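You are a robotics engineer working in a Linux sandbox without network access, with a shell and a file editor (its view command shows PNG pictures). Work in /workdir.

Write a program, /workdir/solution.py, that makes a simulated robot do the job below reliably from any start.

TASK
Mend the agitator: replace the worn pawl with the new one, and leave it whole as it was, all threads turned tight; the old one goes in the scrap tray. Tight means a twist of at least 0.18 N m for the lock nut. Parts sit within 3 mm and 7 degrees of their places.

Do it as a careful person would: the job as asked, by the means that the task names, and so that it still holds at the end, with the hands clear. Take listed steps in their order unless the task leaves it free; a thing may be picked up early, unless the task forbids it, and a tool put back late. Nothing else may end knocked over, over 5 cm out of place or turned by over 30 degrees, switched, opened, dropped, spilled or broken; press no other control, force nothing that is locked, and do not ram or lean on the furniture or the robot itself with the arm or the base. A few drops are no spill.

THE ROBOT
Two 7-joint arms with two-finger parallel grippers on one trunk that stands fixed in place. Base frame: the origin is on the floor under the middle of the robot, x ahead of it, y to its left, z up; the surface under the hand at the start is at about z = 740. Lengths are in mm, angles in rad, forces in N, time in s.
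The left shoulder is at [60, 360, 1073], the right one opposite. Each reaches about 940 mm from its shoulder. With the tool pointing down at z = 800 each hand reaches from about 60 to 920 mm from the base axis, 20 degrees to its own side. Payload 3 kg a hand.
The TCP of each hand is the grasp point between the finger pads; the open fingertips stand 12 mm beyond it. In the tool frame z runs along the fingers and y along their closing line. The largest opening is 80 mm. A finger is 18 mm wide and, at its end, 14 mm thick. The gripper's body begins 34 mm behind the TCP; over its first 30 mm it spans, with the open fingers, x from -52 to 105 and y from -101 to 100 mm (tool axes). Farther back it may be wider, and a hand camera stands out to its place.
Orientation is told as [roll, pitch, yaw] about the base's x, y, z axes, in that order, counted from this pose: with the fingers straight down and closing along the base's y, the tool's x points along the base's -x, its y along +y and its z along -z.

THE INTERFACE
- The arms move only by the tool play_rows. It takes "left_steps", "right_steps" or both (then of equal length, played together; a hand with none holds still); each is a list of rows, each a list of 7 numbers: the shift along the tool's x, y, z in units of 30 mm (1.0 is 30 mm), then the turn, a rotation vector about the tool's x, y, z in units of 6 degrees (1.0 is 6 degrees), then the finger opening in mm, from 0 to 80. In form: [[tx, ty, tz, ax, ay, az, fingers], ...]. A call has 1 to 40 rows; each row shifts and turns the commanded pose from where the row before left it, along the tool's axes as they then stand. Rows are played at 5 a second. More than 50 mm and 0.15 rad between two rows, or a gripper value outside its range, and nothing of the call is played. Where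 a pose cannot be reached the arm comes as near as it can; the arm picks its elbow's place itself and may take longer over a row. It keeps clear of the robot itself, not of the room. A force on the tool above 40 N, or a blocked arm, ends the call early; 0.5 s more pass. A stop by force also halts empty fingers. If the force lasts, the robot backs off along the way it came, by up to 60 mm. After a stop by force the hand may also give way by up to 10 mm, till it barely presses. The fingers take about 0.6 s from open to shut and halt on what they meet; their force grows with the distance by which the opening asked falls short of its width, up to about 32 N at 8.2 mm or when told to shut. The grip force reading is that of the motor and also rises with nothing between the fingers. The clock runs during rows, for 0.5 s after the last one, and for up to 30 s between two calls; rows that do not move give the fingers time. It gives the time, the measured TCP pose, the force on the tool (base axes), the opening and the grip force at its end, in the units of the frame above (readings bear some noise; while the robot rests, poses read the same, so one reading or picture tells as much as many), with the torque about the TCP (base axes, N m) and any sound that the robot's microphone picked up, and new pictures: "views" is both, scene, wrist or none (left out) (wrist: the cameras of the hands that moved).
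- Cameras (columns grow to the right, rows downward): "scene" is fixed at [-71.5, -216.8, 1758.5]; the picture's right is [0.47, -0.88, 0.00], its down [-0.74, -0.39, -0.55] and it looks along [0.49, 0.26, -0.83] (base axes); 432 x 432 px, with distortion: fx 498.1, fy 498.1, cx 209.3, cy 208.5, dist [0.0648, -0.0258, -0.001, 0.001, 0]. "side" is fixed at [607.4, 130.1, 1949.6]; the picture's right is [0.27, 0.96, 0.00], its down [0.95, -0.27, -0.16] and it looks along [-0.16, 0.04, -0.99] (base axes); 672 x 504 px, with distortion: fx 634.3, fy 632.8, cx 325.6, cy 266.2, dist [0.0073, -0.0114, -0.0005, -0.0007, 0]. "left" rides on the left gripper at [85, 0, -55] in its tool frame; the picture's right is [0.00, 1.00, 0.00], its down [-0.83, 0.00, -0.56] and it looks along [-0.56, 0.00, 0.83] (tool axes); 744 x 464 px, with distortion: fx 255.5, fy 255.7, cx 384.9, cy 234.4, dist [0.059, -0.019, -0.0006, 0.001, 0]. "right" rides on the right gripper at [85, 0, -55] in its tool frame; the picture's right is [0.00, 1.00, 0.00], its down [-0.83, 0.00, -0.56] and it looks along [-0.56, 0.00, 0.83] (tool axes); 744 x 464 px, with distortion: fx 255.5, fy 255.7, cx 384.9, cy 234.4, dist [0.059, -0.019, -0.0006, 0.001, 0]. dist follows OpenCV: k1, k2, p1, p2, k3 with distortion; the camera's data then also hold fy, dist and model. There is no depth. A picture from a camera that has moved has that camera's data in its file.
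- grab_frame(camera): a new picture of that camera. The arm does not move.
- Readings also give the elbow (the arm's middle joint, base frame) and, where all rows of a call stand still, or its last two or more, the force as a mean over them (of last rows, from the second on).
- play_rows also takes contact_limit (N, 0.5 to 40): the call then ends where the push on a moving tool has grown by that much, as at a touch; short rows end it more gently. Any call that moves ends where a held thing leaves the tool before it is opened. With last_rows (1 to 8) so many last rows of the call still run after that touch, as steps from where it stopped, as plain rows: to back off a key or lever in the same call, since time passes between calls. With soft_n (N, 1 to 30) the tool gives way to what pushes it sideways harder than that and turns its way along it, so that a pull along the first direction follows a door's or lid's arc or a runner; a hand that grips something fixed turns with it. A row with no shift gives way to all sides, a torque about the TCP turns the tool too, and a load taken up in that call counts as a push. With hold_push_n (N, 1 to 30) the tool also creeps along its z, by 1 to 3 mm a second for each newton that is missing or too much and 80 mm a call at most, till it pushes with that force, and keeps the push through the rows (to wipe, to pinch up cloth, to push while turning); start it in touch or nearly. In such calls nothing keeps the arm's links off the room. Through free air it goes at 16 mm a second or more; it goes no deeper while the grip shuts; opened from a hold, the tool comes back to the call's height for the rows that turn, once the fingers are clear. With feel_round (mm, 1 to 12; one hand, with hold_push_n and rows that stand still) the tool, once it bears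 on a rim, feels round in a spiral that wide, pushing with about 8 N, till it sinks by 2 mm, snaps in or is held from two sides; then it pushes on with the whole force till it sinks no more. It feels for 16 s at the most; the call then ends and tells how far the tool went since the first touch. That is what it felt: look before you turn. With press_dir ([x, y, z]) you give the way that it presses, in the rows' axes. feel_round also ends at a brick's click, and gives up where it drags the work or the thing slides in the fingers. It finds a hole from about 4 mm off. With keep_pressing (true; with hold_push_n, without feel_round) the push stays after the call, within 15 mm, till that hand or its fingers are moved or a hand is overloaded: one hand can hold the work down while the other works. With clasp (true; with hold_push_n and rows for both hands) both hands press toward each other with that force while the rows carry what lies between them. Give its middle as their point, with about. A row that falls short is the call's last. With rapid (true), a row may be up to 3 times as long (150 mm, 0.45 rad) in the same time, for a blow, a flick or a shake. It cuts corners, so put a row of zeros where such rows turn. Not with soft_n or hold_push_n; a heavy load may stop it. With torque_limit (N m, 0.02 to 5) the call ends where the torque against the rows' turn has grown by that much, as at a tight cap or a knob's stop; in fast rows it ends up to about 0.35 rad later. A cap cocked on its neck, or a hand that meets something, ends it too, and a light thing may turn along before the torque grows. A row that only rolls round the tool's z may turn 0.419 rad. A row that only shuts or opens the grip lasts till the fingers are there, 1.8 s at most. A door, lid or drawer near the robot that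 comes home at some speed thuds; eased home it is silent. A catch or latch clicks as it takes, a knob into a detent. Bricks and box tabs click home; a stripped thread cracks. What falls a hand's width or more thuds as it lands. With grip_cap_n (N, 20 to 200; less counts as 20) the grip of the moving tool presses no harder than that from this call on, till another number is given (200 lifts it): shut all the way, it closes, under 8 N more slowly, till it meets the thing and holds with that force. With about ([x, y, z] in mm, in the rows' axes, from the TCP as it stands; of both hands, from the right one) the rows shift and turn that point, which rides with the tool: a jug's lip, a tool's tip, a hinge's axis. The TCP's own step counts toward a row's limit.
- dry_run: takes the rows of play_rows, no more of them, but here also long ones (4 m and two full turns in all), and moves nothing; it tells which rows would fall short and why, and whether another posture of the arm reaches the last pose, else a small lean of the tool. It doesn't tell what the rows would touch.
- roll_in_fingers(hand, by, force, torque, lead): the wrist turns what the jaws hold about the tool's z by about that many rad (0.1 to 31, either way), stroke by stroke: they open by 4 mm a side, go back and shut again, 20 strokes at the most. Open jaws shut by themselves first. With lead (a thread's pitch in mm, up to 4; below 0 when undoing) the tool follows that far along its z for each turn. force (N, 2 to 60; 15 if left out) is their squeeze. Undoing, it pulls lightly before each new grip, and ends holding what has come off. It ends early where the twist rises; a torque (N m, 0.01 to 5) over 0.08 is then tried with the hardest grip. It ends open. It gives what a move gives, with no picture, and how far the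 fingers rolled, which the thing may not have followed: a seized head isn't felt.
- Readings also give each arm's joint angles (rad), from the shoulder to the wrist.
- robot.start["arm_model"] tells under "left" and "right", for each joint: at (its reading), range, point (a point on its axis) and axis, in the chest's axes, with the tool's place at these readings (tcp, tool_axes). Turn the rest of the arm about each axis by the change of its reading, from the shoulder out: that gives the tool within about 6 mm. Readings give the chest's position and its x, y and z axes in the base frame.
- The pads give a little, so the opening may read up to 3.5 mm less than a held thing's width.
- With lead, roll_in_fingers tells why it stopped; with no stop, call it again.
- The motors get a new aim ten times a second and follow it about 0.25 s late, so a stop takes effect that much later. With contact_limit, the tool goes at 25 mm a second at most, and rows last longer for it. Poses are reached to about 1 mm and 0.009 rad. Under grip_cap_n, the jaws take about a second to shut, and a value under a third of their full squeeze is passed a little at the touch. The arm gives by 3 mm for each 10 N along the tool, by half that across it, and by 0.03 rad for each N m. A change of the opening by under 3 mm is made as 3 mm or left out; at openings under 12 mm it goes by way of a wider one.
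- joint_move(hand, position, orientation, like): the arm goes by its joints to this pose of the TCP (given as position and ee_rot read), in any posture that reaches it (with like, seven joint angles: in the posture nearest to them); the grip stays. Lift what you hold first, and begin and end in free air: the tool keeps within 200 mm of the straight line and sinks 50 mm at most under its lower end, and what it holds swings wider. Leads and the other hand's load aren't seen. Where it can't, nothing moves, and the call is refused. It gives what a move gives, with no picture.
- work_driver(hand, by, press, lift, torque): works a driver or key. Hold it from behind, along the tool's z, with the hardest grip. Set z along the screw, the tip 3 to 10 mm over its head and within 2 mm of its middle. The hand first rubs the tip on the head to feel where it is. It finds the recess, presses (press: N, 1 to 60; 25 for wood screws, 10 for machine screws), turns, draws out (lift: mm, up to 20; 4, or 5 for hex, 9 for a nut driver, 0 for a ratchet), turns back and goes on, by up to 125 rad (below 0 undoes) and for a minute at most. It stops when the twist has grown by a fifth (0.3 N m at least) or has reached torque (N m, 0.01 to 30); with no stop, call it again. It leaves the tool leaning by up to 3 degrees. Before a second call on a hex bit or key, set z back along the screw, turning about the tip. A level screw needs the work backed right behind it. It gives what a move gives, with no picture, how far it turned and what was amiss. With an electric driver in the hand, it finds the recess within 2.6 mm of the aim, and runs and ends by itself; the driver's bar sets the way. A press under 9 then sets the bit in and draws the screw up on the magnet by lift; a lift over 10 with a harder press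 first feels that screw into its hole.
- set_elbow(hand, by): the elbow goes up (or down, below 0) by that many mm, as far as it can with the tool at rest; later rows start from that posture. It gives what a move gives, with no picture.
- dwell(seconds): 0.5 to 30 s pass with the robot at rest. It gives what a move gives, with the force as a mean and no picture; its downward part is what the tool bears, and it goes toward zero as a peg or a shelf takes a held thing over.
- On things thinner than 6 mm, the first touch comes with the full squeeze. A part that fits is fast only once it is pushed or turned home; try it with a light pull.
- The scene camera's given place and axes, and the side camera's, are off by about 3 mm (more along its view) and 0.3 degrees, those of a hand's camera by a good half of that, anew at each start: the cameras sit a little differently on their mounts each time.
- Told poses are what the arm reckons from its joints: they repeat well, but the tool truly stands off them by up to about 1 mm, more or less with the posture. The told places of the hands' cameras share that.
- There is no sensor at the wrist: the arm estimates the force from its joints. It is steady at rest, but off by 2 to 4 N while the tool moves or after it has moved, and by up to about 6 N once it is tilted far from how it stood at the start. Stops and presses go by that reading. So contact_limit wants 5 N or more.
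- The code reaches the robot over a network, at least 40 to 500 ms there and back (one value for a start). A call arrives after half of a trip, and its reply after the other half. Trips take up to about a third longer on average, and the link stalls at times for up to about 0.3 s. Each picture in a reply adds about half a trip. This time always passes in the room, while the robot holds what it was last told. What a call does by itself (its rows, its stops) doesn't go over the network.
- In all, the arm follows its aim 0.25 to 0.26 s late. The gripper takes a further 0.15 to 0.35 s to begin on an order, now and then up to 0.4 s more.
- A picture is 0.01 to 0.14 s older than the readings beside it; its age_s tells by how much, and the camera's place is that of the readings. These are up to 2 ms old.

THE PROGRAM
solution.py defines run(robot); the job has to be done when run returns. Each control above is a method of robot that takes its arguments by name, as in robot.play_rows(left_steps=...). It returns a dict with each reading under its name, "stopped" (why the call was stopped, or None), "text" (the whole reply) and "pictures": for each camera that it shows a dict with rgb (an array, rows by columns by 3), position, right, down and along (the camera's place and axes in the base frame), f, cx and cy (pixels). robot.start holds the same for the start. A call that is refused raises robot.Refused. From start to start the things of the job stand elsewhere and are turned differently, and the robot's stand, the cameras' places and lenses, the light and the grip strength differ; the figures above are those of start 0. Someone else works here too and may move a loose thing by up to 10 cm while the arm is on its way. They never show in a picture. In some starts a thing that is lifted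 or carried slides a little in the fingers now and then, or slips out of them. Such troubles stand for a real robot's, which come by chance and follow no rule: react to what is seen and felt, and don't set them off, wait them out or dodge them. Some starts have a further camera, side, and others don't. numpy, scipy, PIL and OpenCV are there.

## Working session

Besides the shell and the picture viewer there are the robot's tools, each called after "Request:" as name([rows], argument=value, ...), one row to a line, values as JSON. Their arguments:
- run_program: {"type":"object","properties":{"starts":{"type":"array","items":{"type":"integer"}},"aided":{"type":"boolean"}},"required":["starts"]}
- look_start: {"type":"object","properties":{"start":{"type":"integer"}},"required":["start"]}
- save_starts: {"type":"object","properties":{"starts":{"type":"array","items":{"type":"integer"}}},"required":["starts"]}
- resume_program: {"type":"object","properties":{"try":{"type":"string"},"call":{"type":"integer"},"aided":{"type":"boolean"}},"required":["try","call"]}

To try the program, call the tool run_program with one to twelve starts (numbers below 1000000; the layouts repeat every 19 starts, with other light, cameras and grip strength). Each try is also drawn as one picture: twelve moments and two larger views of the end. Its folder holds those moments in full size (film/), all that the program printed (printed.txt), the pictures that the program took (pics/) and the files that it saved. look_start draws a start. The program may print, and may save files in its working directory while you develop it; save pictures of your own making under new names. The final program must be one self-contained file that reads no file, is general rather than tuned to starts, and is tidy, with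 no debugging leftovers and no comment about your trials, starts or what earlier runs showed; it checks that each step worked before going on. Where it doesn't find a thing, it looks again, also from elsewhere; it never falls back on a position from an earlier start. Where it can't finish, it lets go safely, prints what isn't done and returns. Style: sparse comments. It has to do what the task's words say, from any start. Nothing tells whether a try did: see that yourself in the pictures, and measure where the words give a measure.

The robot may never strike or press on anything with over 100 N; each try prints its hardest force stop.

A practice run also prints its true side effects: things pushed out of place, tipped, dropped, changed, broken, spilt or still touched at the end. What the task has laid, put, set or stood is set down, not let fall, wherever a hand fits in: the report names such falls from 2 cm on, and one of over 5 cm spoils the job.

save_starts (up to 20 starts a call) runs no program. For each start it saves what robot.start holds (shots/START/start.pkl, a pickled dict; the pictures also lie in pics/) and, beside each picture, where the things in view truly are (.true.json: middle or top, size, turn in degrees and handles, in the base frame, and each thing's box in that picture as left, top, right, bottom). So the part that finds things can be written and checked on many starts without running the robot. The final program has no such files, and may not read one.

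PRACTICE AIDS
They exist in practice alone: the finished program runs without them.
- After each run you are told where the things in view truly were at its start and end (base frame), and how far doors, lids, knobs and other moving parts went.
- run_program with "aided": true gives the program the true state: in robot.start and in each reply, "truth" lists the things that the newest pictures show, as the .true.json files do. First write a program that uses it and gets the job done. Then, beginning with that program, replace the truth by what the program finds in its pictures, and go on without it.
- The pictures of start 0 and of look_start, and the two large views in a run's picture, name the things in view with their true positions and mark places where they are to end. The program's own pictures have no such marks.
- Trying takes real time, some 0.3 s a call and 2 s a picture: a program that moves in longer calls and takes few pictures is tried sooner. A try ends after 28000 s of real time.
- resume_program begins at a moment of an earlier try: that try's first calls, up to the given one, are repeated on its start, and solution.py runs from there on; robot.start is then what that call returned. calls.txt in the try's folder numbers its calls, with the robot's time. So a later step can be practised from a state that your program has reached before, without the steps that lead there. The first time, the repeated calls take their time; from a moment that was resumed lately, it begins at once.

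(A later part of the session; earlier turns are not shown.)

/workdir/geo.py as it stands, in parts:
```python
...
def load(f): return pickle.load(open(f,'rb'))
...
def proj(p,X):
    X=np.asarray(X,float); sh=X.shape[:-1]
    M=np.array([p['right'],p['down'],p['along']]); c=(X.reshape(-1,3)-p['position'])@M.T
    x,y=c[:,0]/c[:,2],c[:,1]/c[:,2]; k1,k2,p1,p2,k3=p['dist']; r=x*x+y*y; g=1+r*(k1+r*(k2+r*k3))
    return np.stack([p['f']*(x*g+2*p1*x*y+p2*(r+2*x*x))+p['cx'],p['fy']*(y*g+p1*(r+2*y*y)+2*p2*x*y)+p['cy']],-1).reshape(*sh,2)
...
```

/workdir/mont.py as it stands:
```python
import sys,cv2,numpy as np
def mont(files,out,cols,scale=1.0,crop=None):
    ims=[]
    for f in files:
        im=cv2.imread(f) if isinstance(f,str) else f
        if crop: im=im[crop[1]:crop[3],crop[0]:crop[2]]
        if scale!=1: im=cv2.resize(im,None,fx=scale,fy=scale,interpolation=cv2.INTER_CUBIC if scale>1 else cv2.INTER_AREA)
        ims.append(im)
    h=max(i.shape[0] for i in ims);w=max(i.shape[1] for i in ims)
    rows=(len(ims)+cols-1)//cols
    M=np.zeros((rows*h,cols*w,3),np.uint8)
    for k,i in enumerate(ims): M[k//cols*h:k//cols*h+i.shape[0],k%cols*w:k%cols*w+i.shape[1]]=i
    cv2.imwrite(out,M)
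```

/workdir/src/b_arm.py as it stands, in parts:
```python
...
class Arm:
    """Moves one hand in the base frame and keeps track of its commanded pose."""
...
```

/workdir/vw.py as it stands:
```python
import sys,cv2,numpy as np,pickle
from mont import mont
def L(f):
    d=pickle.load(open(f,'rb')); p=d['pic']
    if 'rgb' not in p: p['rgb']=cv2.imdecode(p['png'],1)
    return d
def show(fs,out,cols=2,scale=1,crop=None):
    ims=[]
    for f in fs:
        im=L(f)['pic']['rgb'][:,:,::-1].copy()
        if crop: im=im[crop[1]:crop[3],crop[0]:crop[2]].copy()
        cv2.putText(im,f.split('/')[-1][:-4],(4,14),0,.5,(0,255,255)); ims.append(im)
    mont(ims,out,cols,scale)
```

View /workdir/v/a.png

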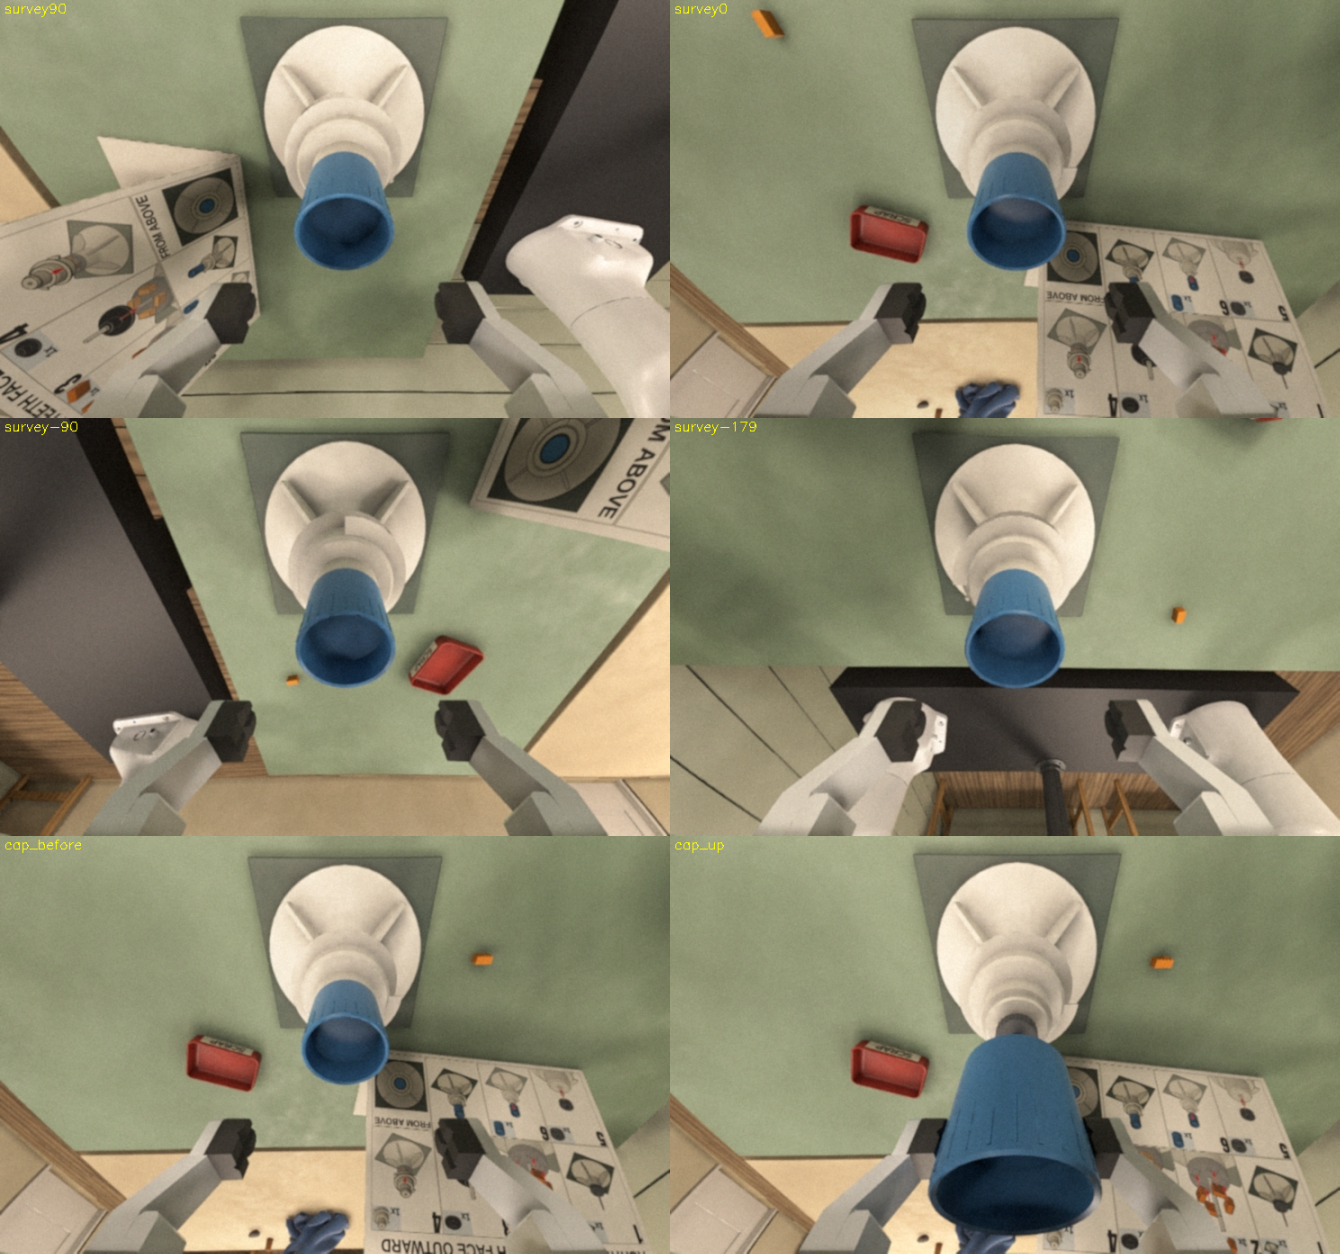

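View /workdir/v/b.png

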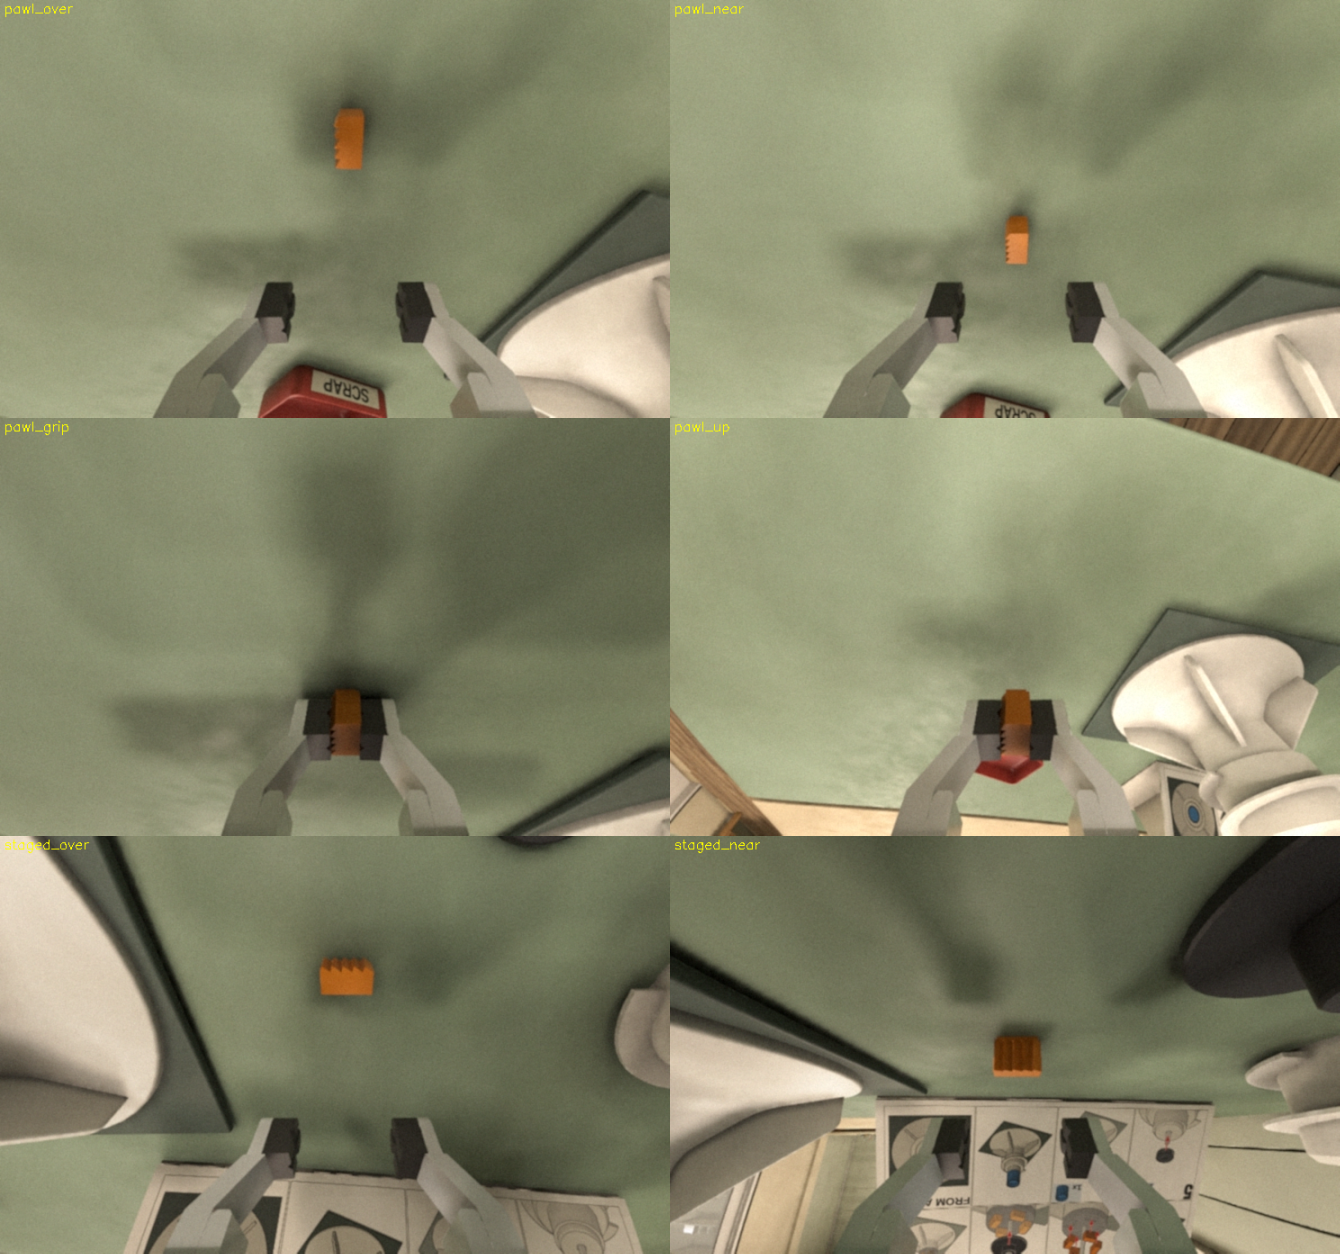

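```bash
cd /workdir; python -c "
from vw import *
d='runs/014_start0/'; e='runs/015_start0/'
show([d+x+'.pkl' for x in 'nut_on_over nut_on_near nut_up auger_on_near auger_up ret_on_over ret_on_near ret_up'.split()],'v/a.png',2,.8)
show([d+x+'.pkl' for x in 'pockets_over worn_near worn_up new_above'.split()]+[e+x+'.pkl' for x in 'ret_near auger_over nut_over nut_above'.split()],'v/b.png',2,.8)
"
```

```text
(no output)
```

View /workdir/v/a.png

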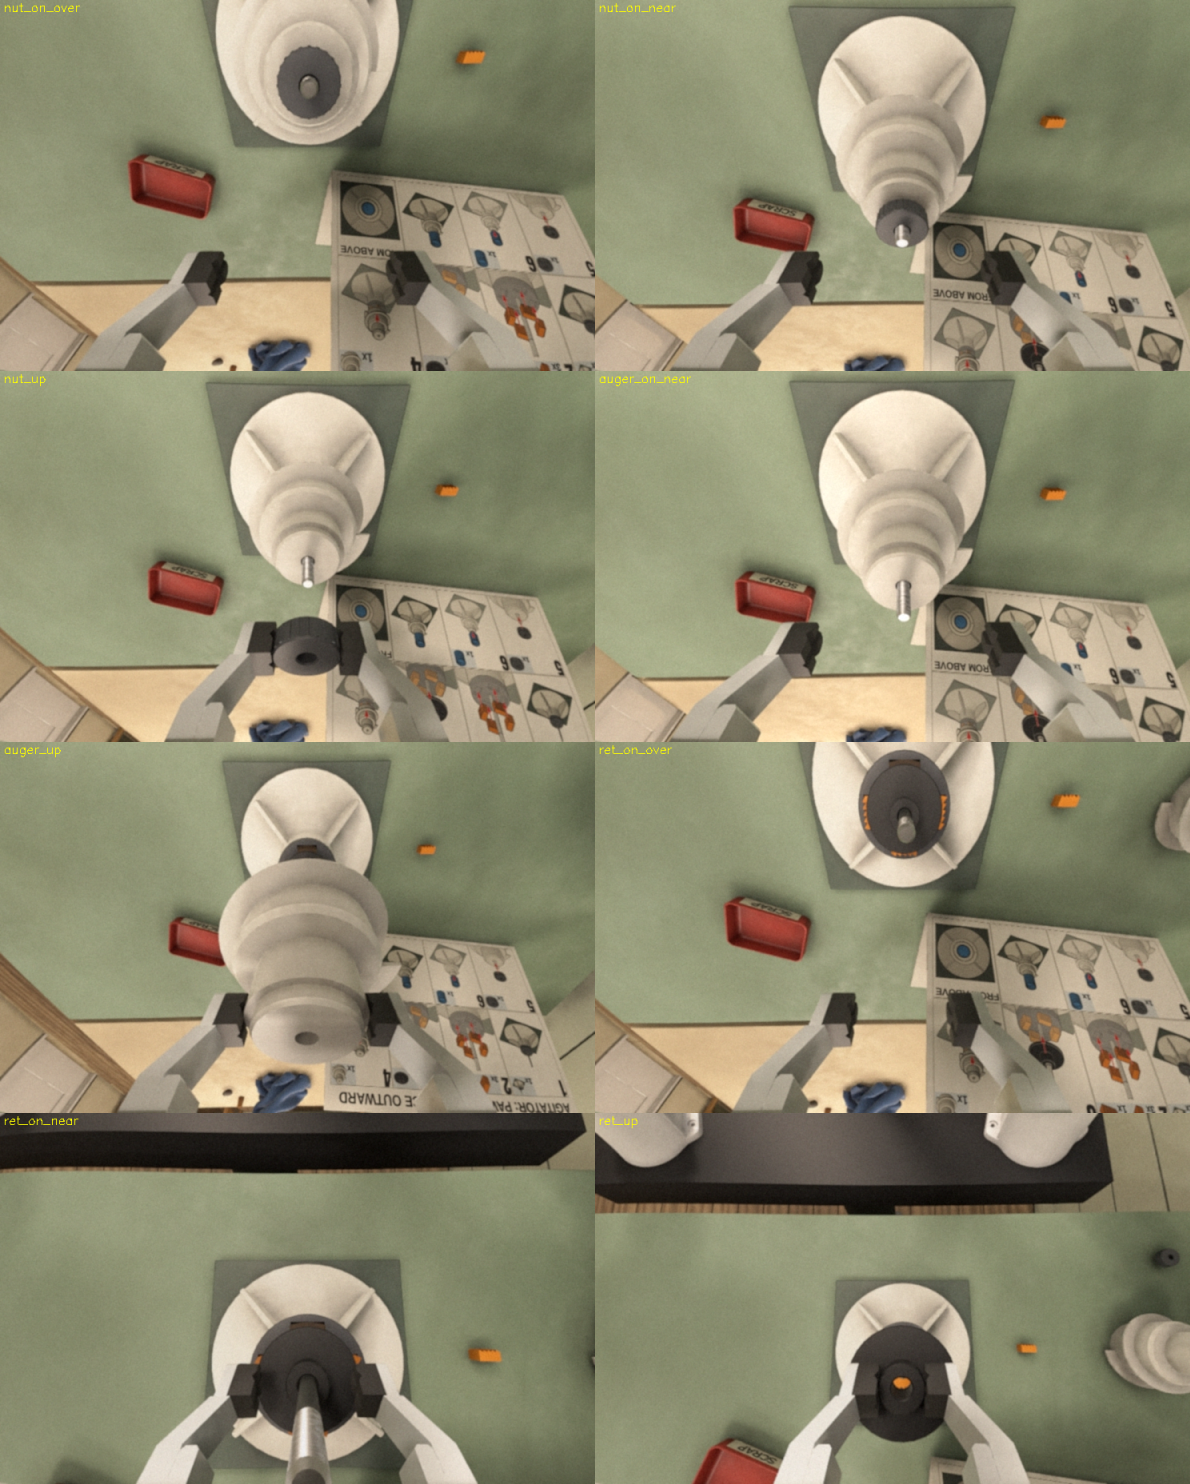

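View /workdir/v/b.png

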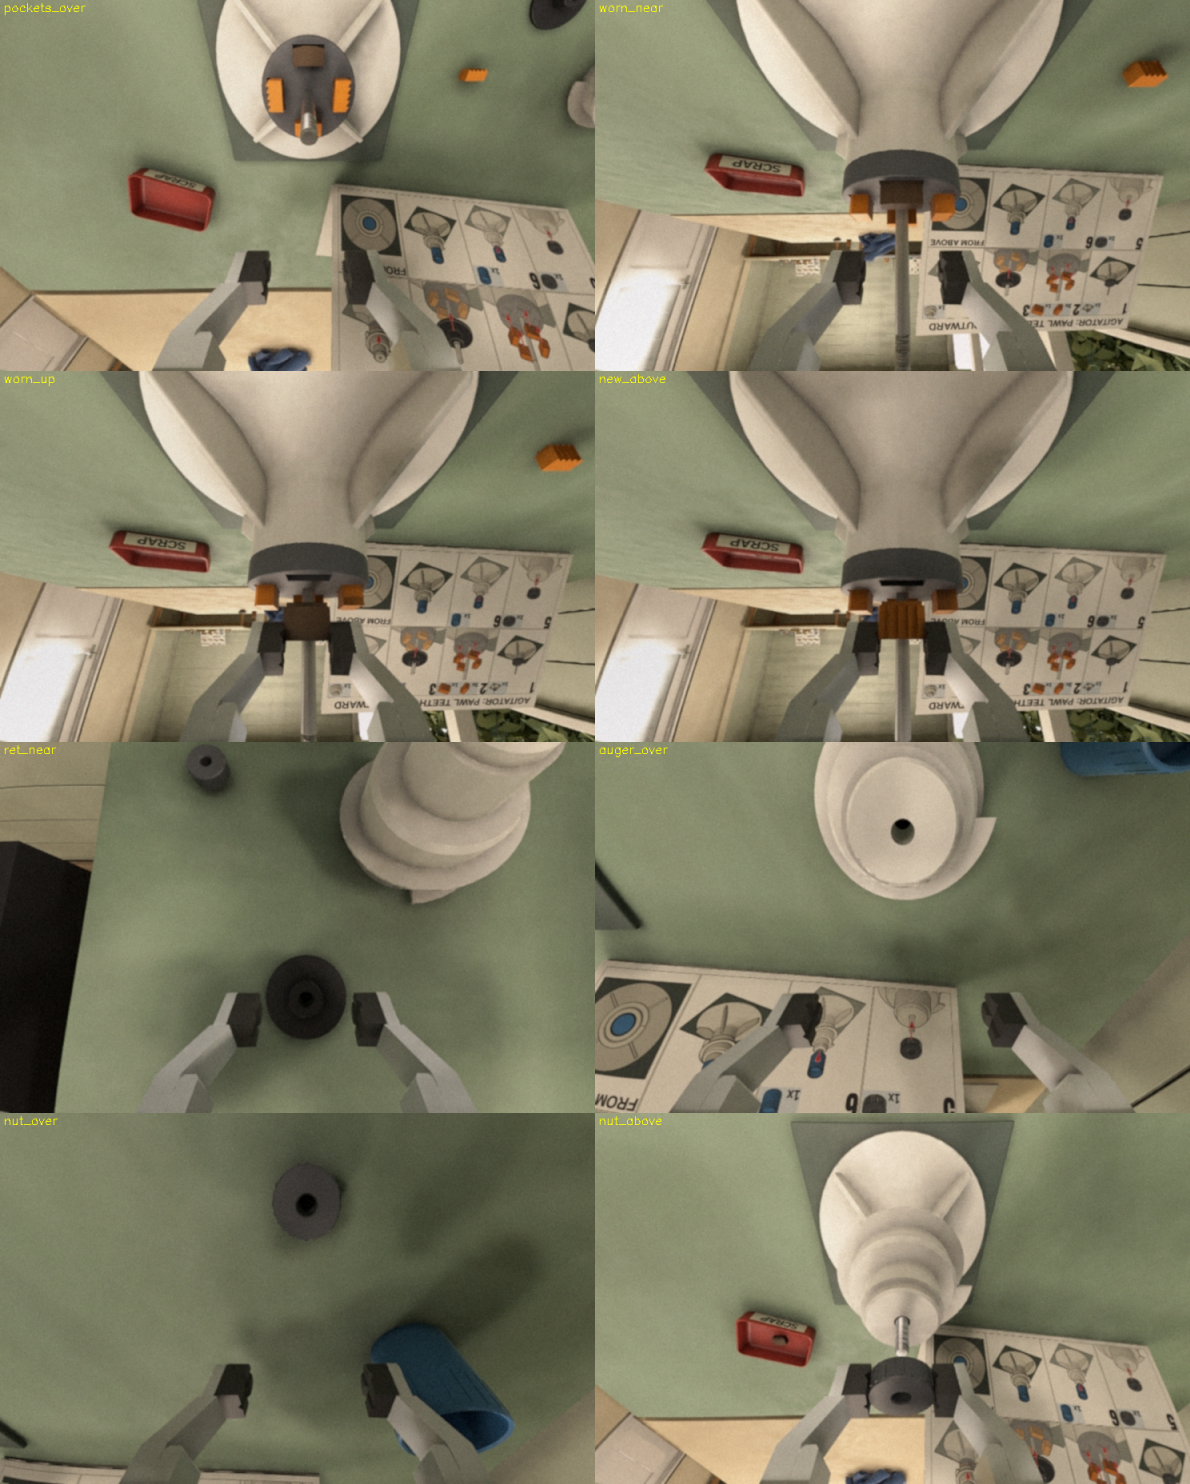

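```bash
cd /workdir; python - <<'E'
import json,glob,pickle,numpy as np
for n in range(19):
    T={}
    for f in glob.glob(f'shots/{n}/pics/*.true.json'):
        for t in json.load(open(f))['things']:
            if 'centre' in t: T[t['name']]=t
    A=np.array(T['softener cap']['centre'][:2])
    s=pickle.load(open(f'shots/{n}/start.pkl','rb'))
    r=lambda k:(np.array(T[k]['centre'][:2])-A,T[k]['yaw']) if k in T else None
    print(n,A,'pawl',*r('new pawl'),'tray',*r('scrap tray'),'leaf',r('leaflet'),'L',s['left_position'],'R',s['right_position'],s['chest position'],sorted(set(T)-{'softener cap','new pawl','scrap tray','leaflet','agitator auger','agitator base'}))
E
cat ease.py; cat body.py | head -30
```

```text
0 [460. 110.] pawl [-108. -271.] -77.0 tray [ 189. -228.] -112.0 leaf None L [474.2, 267.2, 1214.6] R [650.4, -179.6, 1162.1] [0.2, -0.1, 1073.1] []
exec(open('src/a_head.py').read()+open('src/b_arm.py').read())
import pickle,time
d=pickle.load(open('shots/0/start.pkl','rb'))
K={s:Kinematics(d,s) for s in ('left','right')}
np.set_printoptions(precision=2,suppress=True)
As=[(460,110),(510,160),(560,110),(560,160),(610,160),(610,210),(610,260),(660,110),(660,160),(660,210),(660,260),(660,310),(760,110),(760,210)]
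t=time.time()
for A in As:
    A=np.array([*A,0.]); o=f'{A[:2]}'
    for s in K:
        k=K[s]; e=lambda p,R:k.solve(p,R)[1]
        o+=f' | {s} vert {min(e(at(A,z),hand_pose()) for z in (923,1060)):.2f} pawl {e(at(A+[-28,0,0],872),hand_pose(0,-35)):.2f} {e(at(A+[-70,0,0],930),hand_pose(0,-35)):.2f} ret '
        o+=' '.join(f'{min(e(at(A,z),hand_pose(y,43)) for z in (888,1000)):.1f}' for y in (90,45,0,-45,-90,-135,-180,135))
    print(o)
print(time.time()-t)
def run(robot):
    import pickle
    robot.start['arm_model']=ARM
    L=Arm(robot,'left'); L.opening=10
    C=L.axes.copy(); P=np.array([430.5,110.2,871.3])
    for d,yaw,mode in [((1.3,0),0,'push'),((0,1.6),0,'push'),((-1.3,-1.3),0,'push'),((1.5,1.5),0,'feel'),((-2.5,0),0,'feel'),((0,-3),0,'feel'),((2.5,-2),0,'feel'),((-2.5,2.5),0,'feel'),((0,0),4,'feel'),((1,-1),-4,'feel')]:
        L.settle(P+[*d,9],turn('z',yaw)@C); a=L.position-P
        L.move(P+[*d,-3],step=1,contact_limit=6); b=L.position-P
        t=L.reply['t']
        L.press_down(12,10 if mode=='push' else 5,feel=4 if mode=='feel' else None)
        print(mode,d,yaw,a[:2],b,'->',L.position-P,L.force,round(L.reply['t']-t,1),truth(robot,'worn pawl'),extra(L.reply)[:230])
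        L.go(at(L.position,P[2]+10),step=4)Traceback (most recent call last):
  File "<stdin>", line 10, in <module>
TypeError: Value after * must be an iterable, not NoneType
```

```bash
cd /workdir; cat > layouts.py <<'E'
import json,glob,pickle,numpy as np
def truths(n):
    T={}
    for m in (n%19,n%19+19,n):
      for f in glob.glob(f'shots/{m}/pics/*.true.json'):
        for t in json.load(open(f))['things']:
            if 'centre' in t: T[t['name']]=t
    return T
if __name__=='__main__':
  for n in range(19):
    T=truths(n)
    A=np.array(T['softener cap']['centre'][:2])
    s=pickle.load(open(f'shots/{n}/start.pkl','rb'))
    r=lambda k:(np.array(T[k]['centre'][:2])-A,T[k]['yaw']) if k in T else (None,)
    print(n,A,'pawl',*r('new pawl'),'tray',*r('scrap tray'),'leaf',*r('leaflet'),'L',np.round(s['left_position']),'R',np.round(s['right_position']),sorted(set(T)-{'softener cap','new pawl','scrap tray','leaflet','agitator auger','agitator base'}))
E
python layouts.py; python ease.py
```

```text
0 [460. 110.] pawl [-108. -271.] -77.0 tray [ 189. -228.] -112.0 leaf None L [ 474.  267. 1215.] R [ 650. -180. 1162.] []
1 [660. 160.] pawl [ -95. -219.] 7.0 tray None leaf None L [ 465.  328. 1212.] R [ 585. -204. 1138.] []
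2 [660. 260.] pawl [-200.  -88.] -27.0 tray [  24. -237.] -17.0 leaf None L [ 476.  348. 1212.] R [ 644.  -90. 1180.] []
3 [560. 160.] pawl [  15. -159.] 112.0 tray [ -57. -256.] -84.0 leaf None L [ 525.  350. 1209.] R [ 625. -133. 1163.] []
4 [610. 210.] pawl [-183. -309.] 122.0 tray [  67. -253.] 119.0 leaf None L [ 434.  365. 1164.] R [ 602. -137. 1165.] []
5 [610. 210.] pawl [-162. -304.] -163.0 tray [  22. -307.] 65.0 leaf None L [ 478.  280. 1149.] R [ 537.  -79. 1141.] []
6 [610. 260.] pawl [ -30. -153.] -48.0 tray None leaf None L [ 477.  392. 1152.] R [ 568. -108. 1238.] []
7 [660. 310.] pawl [ -67. -332.] -7.0 tray [  67. -216.] -60.0 leaf None L [ 414.  368. 1201.] R [ 522.    7. 1210.] []
8 [760. 210.] pawl [  60. -208.] -148.0 tray [ -54. -320.] -147.0 leaf None L [ 498.  313. 1223.] R [ 532. -108. 1187.] []
9 [610. 160.] pawl [ -85. -224.] 104.0 tray [  74. -179.] -180.0 leaf None L [ 596.  330. 1161.] R [ 668. -132. 1165.] []
10 [760. 110.] pawl [-187. -251.] -61.0 tray None leaf None L [ 584.  314. 1186.] R [ 483. -198. 1151.] []
11 [610. 210.] pawl [-149. -317.] -176.0 tray [ 115. -218.] -167.0 leaf None L [ 487.  404. 1217.] R [ 530. -111. 1139.] []
12 [560. 110.] pawl [-160.  -38.] -169.0 tray [   1. -305.] -99.0 leaf None L [ 437.  284. 1144.] R [ 652. -143. 1135.] []
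13 [660. 260.] pawl [  12. -328.] 157.0 tray None leaf None L [ 476.  422. 1207.] R [ 558.  -48. 1243.] []
14 [560. 110.] pawl [-160.    0.] 127.0 tray [ -67. -308.] -52.0 leaf None L [ 534.  242. 1178.] R [ 664. -206. 1146.] []
15 [660. 210.] pawl [ -80. -304.] -115.0 tray [  18. -266.] -81.0 leaf None L [ 515.  308. 1192.] R [ 509. -136. 1236.] []
16 [510. 160.] pawl [ -87. -165.] 131.0 tray [ -31. -311.] -11.0 leaf None L [ 471.  351. 1162.] R [ 606.  -96. 1214.] []
17 [510. 160.] pawl [-172. -179.] -95.0 tray [   5. -224.] -170.0 leaf [270. 392.] -83.0 L [ 568.  375. 1179.] R [ 564.  -95. 1154.] []
18 [660. 110.] pawl [ -58. -245.] -130.0 tray [ 112. -267.] -64.0 leaf None L [ 483.  215. 1172.] R [ 634. -238. 1140.] []
[460. 110.] | left vert 0.55 pawl -1.00 0.12 ret 0.5 0.8 1.1 1.1 0.9 0.6 0.4 -1.0 | right vert 1.09 pawl 0.45 0.32 ret 0.7 0.4 0.9 1.0 0.0 0.1 0.9 1.2
[510. 160.] | left vert 0.62 pawl -1.00 0.13 ret 0.6 0.9 1.2 1.2 0.9 0.6 0.4 0.0 | right vert 1.01 pawl 0.67 0.56 ret -1.0 -1.0 -1.0 0.9 0.0 0.3 1.1 1.0
[560. 110.] | left vert 0.86 pawl 0.35 0.23 ret 0.8 1.1 1.0 0.9 1.2 0.8 0.6 -1.0 | right vert 1.02 pawl 0.46 0.42 ret -1.0 -1.0 -1.0 1.0 0.6 0.3 1.0 1.0
[560. 160.] | left vert 0.78 pawl 0.24 0.20 ret 0.7 1.1 1.1 1.1 1.1 0.7 0.6 0.0 | right vert 0.80 pawl 0.51 0.48 ret -1.0 -1.0 -1.0 0.9 0.6 0.3 1.1 0.8
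[610. 160.] | left vert 0.96 pawl 0.32 0.30 ret 0.9 1.1 0.8 0.8 1.2 0.9 0.7 0.0 | right vert 0.51 pawl 0.47 0.46 ret -1.0 -1.0 -1.0 0.5 0.4 0.4 1.0 0.6
[610. 210.] | left vert 0.90 pawl 0.26 0.26 ret 0.9 1.1 0.8 0.9 1.2 0.8 0.1 -1.0 | right vert -1.00 pawl 0.52 0.49 ret -1.0 -1.0 -1.0 0.1 0.4 0.5 0.9 -1.0
[610. 260.] | left vert 0.86 pawl 0.21 0.31 ret 0.9 1.1 0.9 1.0 1.1 0.7 0.1 -1.0 | right vert -1.00 pawl 0.58 0.67 ret -1.0 -1.0 -1.0 -1.0 -1.0 0.6 0.7 -1.0
[660. 110.] | left vert 1.20 pawl 0.46 0.46 ret 0.8 0.9 -1.0 -1.0 0.9 1.1 0.3 0.0 | right vert 0.45 pawl 0.56 0.54 ret -1.0 -1.0 -1.0 0.3 0.5 0.4 1.0 0.7
[660. 160.] | left vert 1.15 pawl 0.39 0.45 ret 0.9 0.9 0.2 0.4 1.0 1.0 0.3 0.0 | right vert -1.00 pawl 0.59 0.56 ret -1.0 -1.0 -1.0 -1.0 0.5 0.5 0.9 0.3
[660. 210.] | left vert 1.09 pawl 0.33 0.43 ret 0.9 1.0 0.4 0.6 1.1 0.9 0.2 0.0 | right vert -1.00 pawl 0.64 0.60 ret -1.0 -1.0 -1.0 -1.0 0.4 0.4 0.8 -1.0
[660. 260.] | left vert 1.05 pawl 0.29 0.40 ret 1.0 1.0 0.5 0.7 1.1 0.9 0.2 0.0 | right vert -1.00 pawl 0.58 0.77 ret -1.0 -1.0 -1.0 -1.0 0.3 0.5 0.5 -1.0
[660. 310.] | left vert 1.02 pawl 0.26 0.35 ret 1.0 0.9 0.6 0.8 1.2 0.8 0.1 0.0 | right vert -1.00 pawl -1.00 0.43 ret -1.0 -1.0 -1.0 -1.0 -1.0 0.5 -1.0 -1.0
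[760. 110.] | left vert 0.64 pawl 0.59 0.76 ret 0.7 -1.0 -1.0 -1.0 -1.0 1.0 0.5 0.0 | right vert -1.00 pawl 0.80 0.78 ret -1.0 -1.0 -1.0 -1.0 0.4 0.4 0.8 -1.0
[760. 210.] | left vert 0.84 pawl 0.49 0.53 ret 0.8 -1.0 -1.0 -1.0 0.6 1.1 0.4 0.0 | right vert -1.00 pawl 0.18 0.61 ret -1.0 -1.0 -1.0 -1.0 -1.0 0.4 -1.0 -1.0
6.076301574707031
```

```bash
cd /workdir; python -c "
import cv2,pickle,numpy as np
from mont import mont
ims=[]
for n in (0,3,5,9,14,22):
  s=pickle.load(open(f'shots/{n}/start.pkl','rb'))
  p=s['pictures']['right' if n%2 else 'left']; print(n,p['f'],p['cx'],p['cy'],p['rgb'].shape,p['dist'],s['left_gripper_width'],s['right_gripper_width'])
  im=p['rgb'][:,:,::-1]; cx,cy=int(p['cx']),int(p['cy'])
  im=np.hstack([im[cy+60:cy+170,cx-180:cx-85],im[cy+60:cy+170,cx+85:cx+180]])
  ims.append((255*(im/255)**.6).astype(np.uint8))
mont(ims,'v/a.png',2,3.2)
"
```

```text
0 255.5 384.9 234.4 (464, 744, 3) [ 0.059  -0.019  -0.0006  0.001   0.    ] 80.0 80.0
3 255.5 384.9 234.4 (464, 744, 3) [ 0.059  -0.019  -0.0006  0.001   0.    ] 80.0 80.0
5 255.5 384.9 234.4 (464, 744, 3) [ 0.059  -0.019  -0.0006  0.001   0.    ] 80.0 80.0
9 255.5 384.9 234.4 (464, 744, 3) [ 0.059  -0.019  -0.0006  0.001   0.    ] 80.0 80.0
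14 255.5 384.9 234.4 (464, 744, 3) [ 0.059  -0.019  -0.0006  0.001   0.    ] 80.1 80.1
22 255.5 384.9 234.4 (464, 744, 3) [ 0.059  -0.019  -0.0006  0.001   0.    ] 79.9 79.9
```

View /workdir/v/a.png

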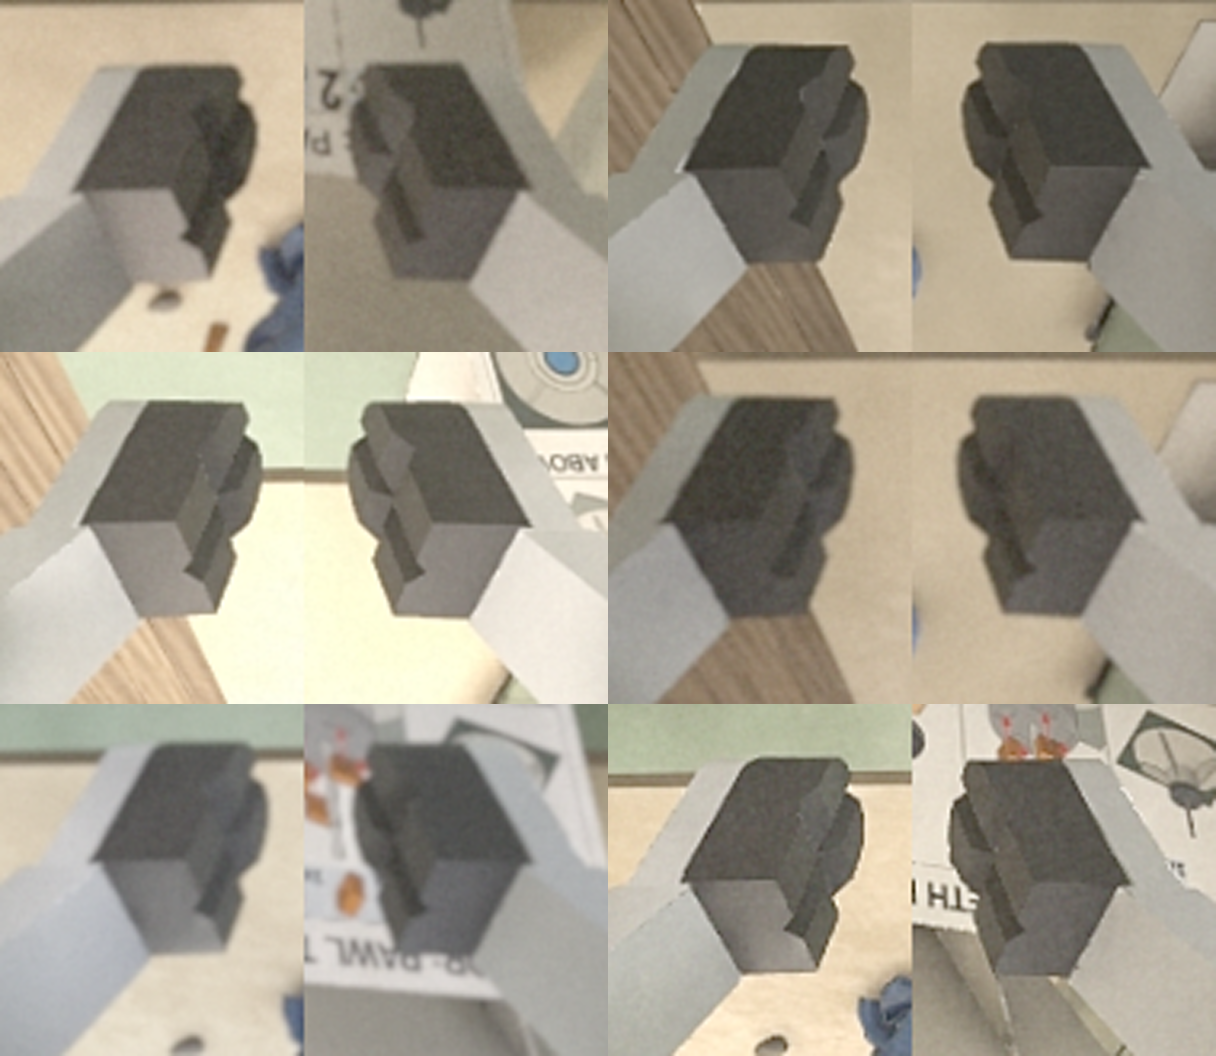

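```bash
cd /workdir; cat > col.py <<'E'
import cv2,pickle,numpy as np
from geo import proj
from layouts import truths
from vw import L
np.set_printoptions(precision=2,suppress=True,linewidth=200)
def table(p):
    X=np.stack(np.meshgrid(np.arange(250,900,10.),np.arange(-400,600,10.),[740.]),-1).reshape(-1,3)
    X=X[(X-p['position'])@p['along']>100]
    uv=proj(p,X).round().astype(int); h,w=p['rgb'].shape[:2]
    ok=(uv[:,0]>=0)&(uv[:,0]<w)&(uv[:,1]>=0)&(uv[:,1]<h)
    c=cv2.blur(p['rgb'],(3,3))[uv[ok,1],uv[ok,0]].astype(float)+1
    return np.median(c/c.sum(1,keepdims=True),0)*np.median(c.sum(1))
def ch(p,t,X):
    u,v=proj(p,np.array(X,float)).round().astype(int)
    if not(1<u<742 and 1<v<462): return np.zeros(3)*np.nan
    c=p['rgb'][v-1:v+2,u-1:u+2].reshape(-1,3).mean(0)/t; s=c.sum()
    return np.array([(c[0]-c[1])/s,(c[2]-c[1])/s,s/3])
for n in range(0,39,2):
    p=pickle.load(open(f'shots/{n}/start.pkl','rb'))['pictures']['left']; T=truths(n); t=table(p); A=np.array(T['softener cap']['centre'])
    print(n,t.round(),'cap',ch(p,t,A),'white',ch(p,t,A+[-90,0,-195]),'plate',ch(p,t,A+[-102,102,-208]),'pawl',ch(p,t,T['new pawl']['centre']),'tray',ch(p,t,np.array(T['scrap tray']['centre'])-[0,0,8]) if 'scrap tray' in T else '')
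for x in 'survey90 survey0 survey-90 pawl_near nut_on_near worn_near'.split():
    print(x,table(L(f'runs/014_start0/{x}.pkl')['pic']),table(L(f'runs/014_start2/{x}.pkl')['pic']) if x!='worn_near' else '')
E
python col.py
```

```text
0 [128. 131. 103.] cap [-0.08  0.2   0.73] white [0.03 0.05 1.74] plate [0.01 0.03 0.85] pawl [ 0.22 -0.2   0.41] tray [0.36 0.   0.72]
2 [101. 107.  80.] cap [-0.06  0.18  0.93] white [0.04 0.04 1.92] plate [-0.    0.03  0.74] pawl [ 0.22 -0.13  1.31] tray [ 0.42 -0.01  0.72]
4 [126. 129. 103.] cap [-0.11  0.18  0.73] white [0.04 0.04 1.93] plate [0.01 0.03 0.81] pawl [ 0.3  -0.25  0.38] tray [0.37 0.01 0.72]
6 [135. 146. 116.] cap [-0.12  0.21  0.71] white [0.04 0.04 1.79] plate [0.01 0.03 0.76] pawl [ 0.28 -0.23  0.59] tray 
8 [113. 121.  95.] cap [-0.11  0.2   0.85] white [0.04 0.05 1.76] plate [0.01 0.03 0.81] pawl [ 0.25 -0.19  0.74] tray [ 0.4  -0.01  0.61]
10 [123. 136. 114.] cap [-0.1   0.19  0.84] white [0.04 0.04 1.72] plate [-0.    0.03  0.81] pawl [ 0.26 -0.19  0.79] tray 
12 [140. 145. 114.] cap [-0.11  0.19  0.74] white [0.03 0.05 1.8 ] plate [0.   0.02 0.81] pawl [ 0.18 -0.12  1.22] tray [ 0.4  -0.    0.52]
14 [136. 151. 130.] cap [-0.09  0.19  0.68] white [0.04 0.04 1.73] plate [0.01 0.02 0.83] pawl [ 0.17 -0.09  1.29] tray [ 0.39 -0.    0.68]
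16 [105. 115.  89.] cap [-0.1   0.21  0.76] white [0.04 0.04 1.96] plate [0.01 0.03 0.85] pawl [ 0.23 -0.16  1.08] tray [ 0.4  -0.01  0.66]
18 [126. 144. 124.] cap [-0.11  0.21  0.78] white [0.04 0.04 1.77] plate [0.   0.03 0.8 ] pawl [ 0.23 -0.17  0.9 ] tray [0.41 0.   0.57]
20 [121. 127.  99.] cap [-0.03  0.16  0.79] white [0.03 0.04 1.65] plate [0.01 0.03 0.78] pawl [ 0.24 -0.19  1.04] tray 
22 [138. 146. 112.] cap [-0.09  0.19  0.88] white [0.04 0.04 1.72] plate [0.   0.03 0.76] pawl [ 0.31 -0.22  0.35] tray [ 0.38 -0.01  0.68]
24 [109. 114.  87.] cap [-0.05  0.16  0.92] white [0.04 0.05 1.68] plate [0.01 0.03 0.74] pawl [ 0.25 -0.2   0.72] tray [0.35 0.01 0.74]
26 [116. 120.  95.] cap [-0.11  0.2   0.78] white [0.04 0.05 1.93] plate [0.01 0.03 0.73] pawl [ 0.26 -0.19  0.62] tray [ 0.41 -0.01  0.62]
28 [110. 116.  95.] cap [-0.1   0.21  0.71] white [0.04 0.05 1.99] plate [0.01 0.03 0.91] pawl [ 0.27 -0.18  0.6 ] tray [-0.1   0.21  0.65]
30 [102. 115.  95.] cap [-0.12  0.21  0.87] white [0.04 0.04 2.03] plate [-0.    0.03  0.78] pawl [ 0.26 -0.19  1.12] tray [0.35 0.   0.7 ]
32 [137. 148. 115.] cap [-0.11  0.19  0.64] white [0.03 0.05 1.59] plate [0.01 0.03 0.79] pawl [ 0.28 -0.23  0.44] tray 
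34 [124. 128. 100.] cap [-0.1   0.19  0.81] white [0.03 0.05 1.83] plate [0.01 0.03 0.77] pawl [ 0.26 -0.2   0.51] tray [0.38 0.   0.73]
36 [104. 118.  98.] cap [-0.09  0.19  0.79] white [0.04 0.04 1.98] plate [0.01 0.03 0.84] pawl [ 0.24 -0.21  0.45] tray [0.39 0.   0.73]
38 [117. 128. 104.] cap [-0.09  0.19  0.8 ] white [nan nan nan] plate [nan nan nan] pawl [nan nan nan] tray [ 0.37 -0.    0.62]
survey90 [128.35 130.91 104.  ] [97.3  97.97 76.39]
survey0 [135.72 138.9  110.  ] [118.26 122.13  91.81]
survey-90 [153.46 157.26 125.1 ] [113.06 117.75  87.53]
pawl_near [155.74 158.14 125.92] [101.68  98.08  76.47]
nut_on_near [148.45 151.09 120.27] [112.4  117.61  87.54]
worn_near [133.19 127.93 106.74] 
```

```bash
cd /workdir; cat > t.py <<'E'
def run(robot):
    import time
    R=Arm(robot,'right')
    for rows in ([[0,0,5,0,0,0,80],[0,0,0,0,0,10,80]], [[-20,0,5,0,0,0,80]], [[0,0,0,0,0,50,80]], [[0,0,0,0,0,-50,80]],[[0,0,3,0,0,0,80]]*3+[[0,0,0,0,-15,0,80]]):
        r=robot.dry_run(right_steps=rows)
        print({k:v for k,v in r.items() if k!='pictures'})
    print(R.chain.low,R.chain.high,R.joints)
    r=robot.grab_frame(camera='scene'); print([k for k in r], r['text'][:300])
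E
cat src/a_head.py src/b_arm.py t.py > solution.py
```

```text
(no output)
```

Request:
run_program(starts=[0], aided=true)

```text
start 0: the program ran to its end; ended at 0 s after 6 calls; force stops 0; side effects: none; picture: runs/016_start0/film.png
truly, at the start (base frame, mm): new pawl middle [352.0, -161.0, 748.0], turned -77.0 degrees; agitator auger middle [460.0, 110.0, 883.0], turned -90.0 degrees; softener cap middle [460.0, 110.0, 952.0], turned -90.0 degrees; scrap tray top [649.0, -118.0, 744.0], turned -112.0 degrees; scrap tray middle [649.0, -118.0, 754.0], turned -112.0 degrees
truly, at the end (base frame, mm): new pawl middle [352.0, -161.0, 748.0], turned -77.0 degrees; agitator auger middle [460.0, 110.0, 883.0], turned -90.0 degrees; softener cap middle [460.0, 110.0, 952.0], turned -90.0 degrees; scrap tray top [649.0, -118.0, 744.0], turned -112.0 degrees; scrap tray middle [649.0, -118.0, 754.0], turned -112.0 degrees
ze': [106.0, 76.0], 'yaw': -112.0}, {'name': 'scrap tray', 'centre': [649.0, -118.0, 754.0], 'size': [120.0, 90.0, 28.0], 'yaw': -112.0, 'tilt': 0, 'foot_top_z': [740.0, 768.0]}]}
{'stopped': None, 'text': 'right hand would fall short: row 1 (row 1: joint 7 at its end (1 is at the shoulder); short by 0.0 mm and 0.611 rad; another posture of the arm reaches the last pose)', 'right hand would fall short': 'row 1 (row 1: joint 7 at its end (1 is at the shoulder); short by 0.0 mm and 0.611 rad; another posture of the arm reaches the last pose)', 'truth': [{'name': 'new pawl', 'centre': [352.0, -161.0, 748.0], 'size': [12.0, 22.0, 17.0], 'yaw': -77.0, 'tilt': 0, 'foot_top_z': [740.0, 757.0]}, {'name': 'agitator auger', 'centre': [460.0, 110.0, 883.0], 'size': [112.0, 112.0, 92.0], 'yaw': -90.0, 'tilt': 0, 'foot_top_z':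 [837.0, 929.0]}, {'name': 'softener cap', 'centre': [460.0, 110.0, 952.0], 'size': [58.0, 56.0, 61.0], 'yaw': -90.0, 'tilt': 0, 'foot_top_z': [921.0, 982.0]}, {'name': 'scrap tray', 'top': [649.0, -118.0, 744.0], 'size': [106.0, 76.0], 'yaw': -112.0}, {'name': 'scrap tray', 'centre': [649.0, -118.0, 754.0], 'size': [120.0, 90.0, 28.0], 'yaw': -112.0, 'tilt': 0, 'foot_top_z': [740.0, 768.0]}]}
{'stopped': None, 'text': 'right hand would fall short: row 4 (row 4: joint 2, 5 at its end (1 is at the shoulder); short by 2.0 mm and 0.332 rad; another posture of the arm reaches the last pose)', 'right hand would fall short': 'row 4 (row 4: joint 2, 5 at its end (1 is at the shoulder); short by 2.0 mm and 0.332 rad; another posture of the arm reaches the last pose)', 'truth': [{'name': 'new pawl', 'centre': [352.0, -161.0, 748.0], 'size': [12.0, 22.0, 17.0], 'yaw': -77.0, 'tilt': 0, 'foot_top_z': [740.0, 757.0]}, {'name': 'agitator auger', 'centre': [460.0, 110.0, 883.0], 'size': [112.0, 112.0, 92.0], 'yaw': -90.0, 'tilt': 0, 'foot_top_z': [837.0, 929.0]}, {'name': 'softener cap', 'centre': [460.0, 110.0, 952.0], 'size': [58.0, 56.0, 61.0], 'yaw': -90.0, 'tilt': 0, 'foot_top_z': [921.0, 982.0]}, {'name': 'scrap tray', 'top': [649.0, -118.0, 744.0], 'size': [106.0, 76.0], 'yaw': -112.0}, {'name': 'scrap tray', 'centre': [649.0, -118.0, 754.0], 'size': [120.0, 90.0, 28.0], 'yaw': -112.0, 'tilt': 0, 'foot_top_z': [740.0, 768.0]}]}
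[-2.86234 -1.72788 -2.86234  0.10472 -2.86234 -0.57596 -3.64774] [2.86234 1.72788 2.86234 3.03687 2.86234 3.12414 2.07694] [ 0.222  0.176  0.082  1.607 -0.016  1.358  0.305]
['stopped', 'text', 'taken', 'truth', 'pictures'] taken
```

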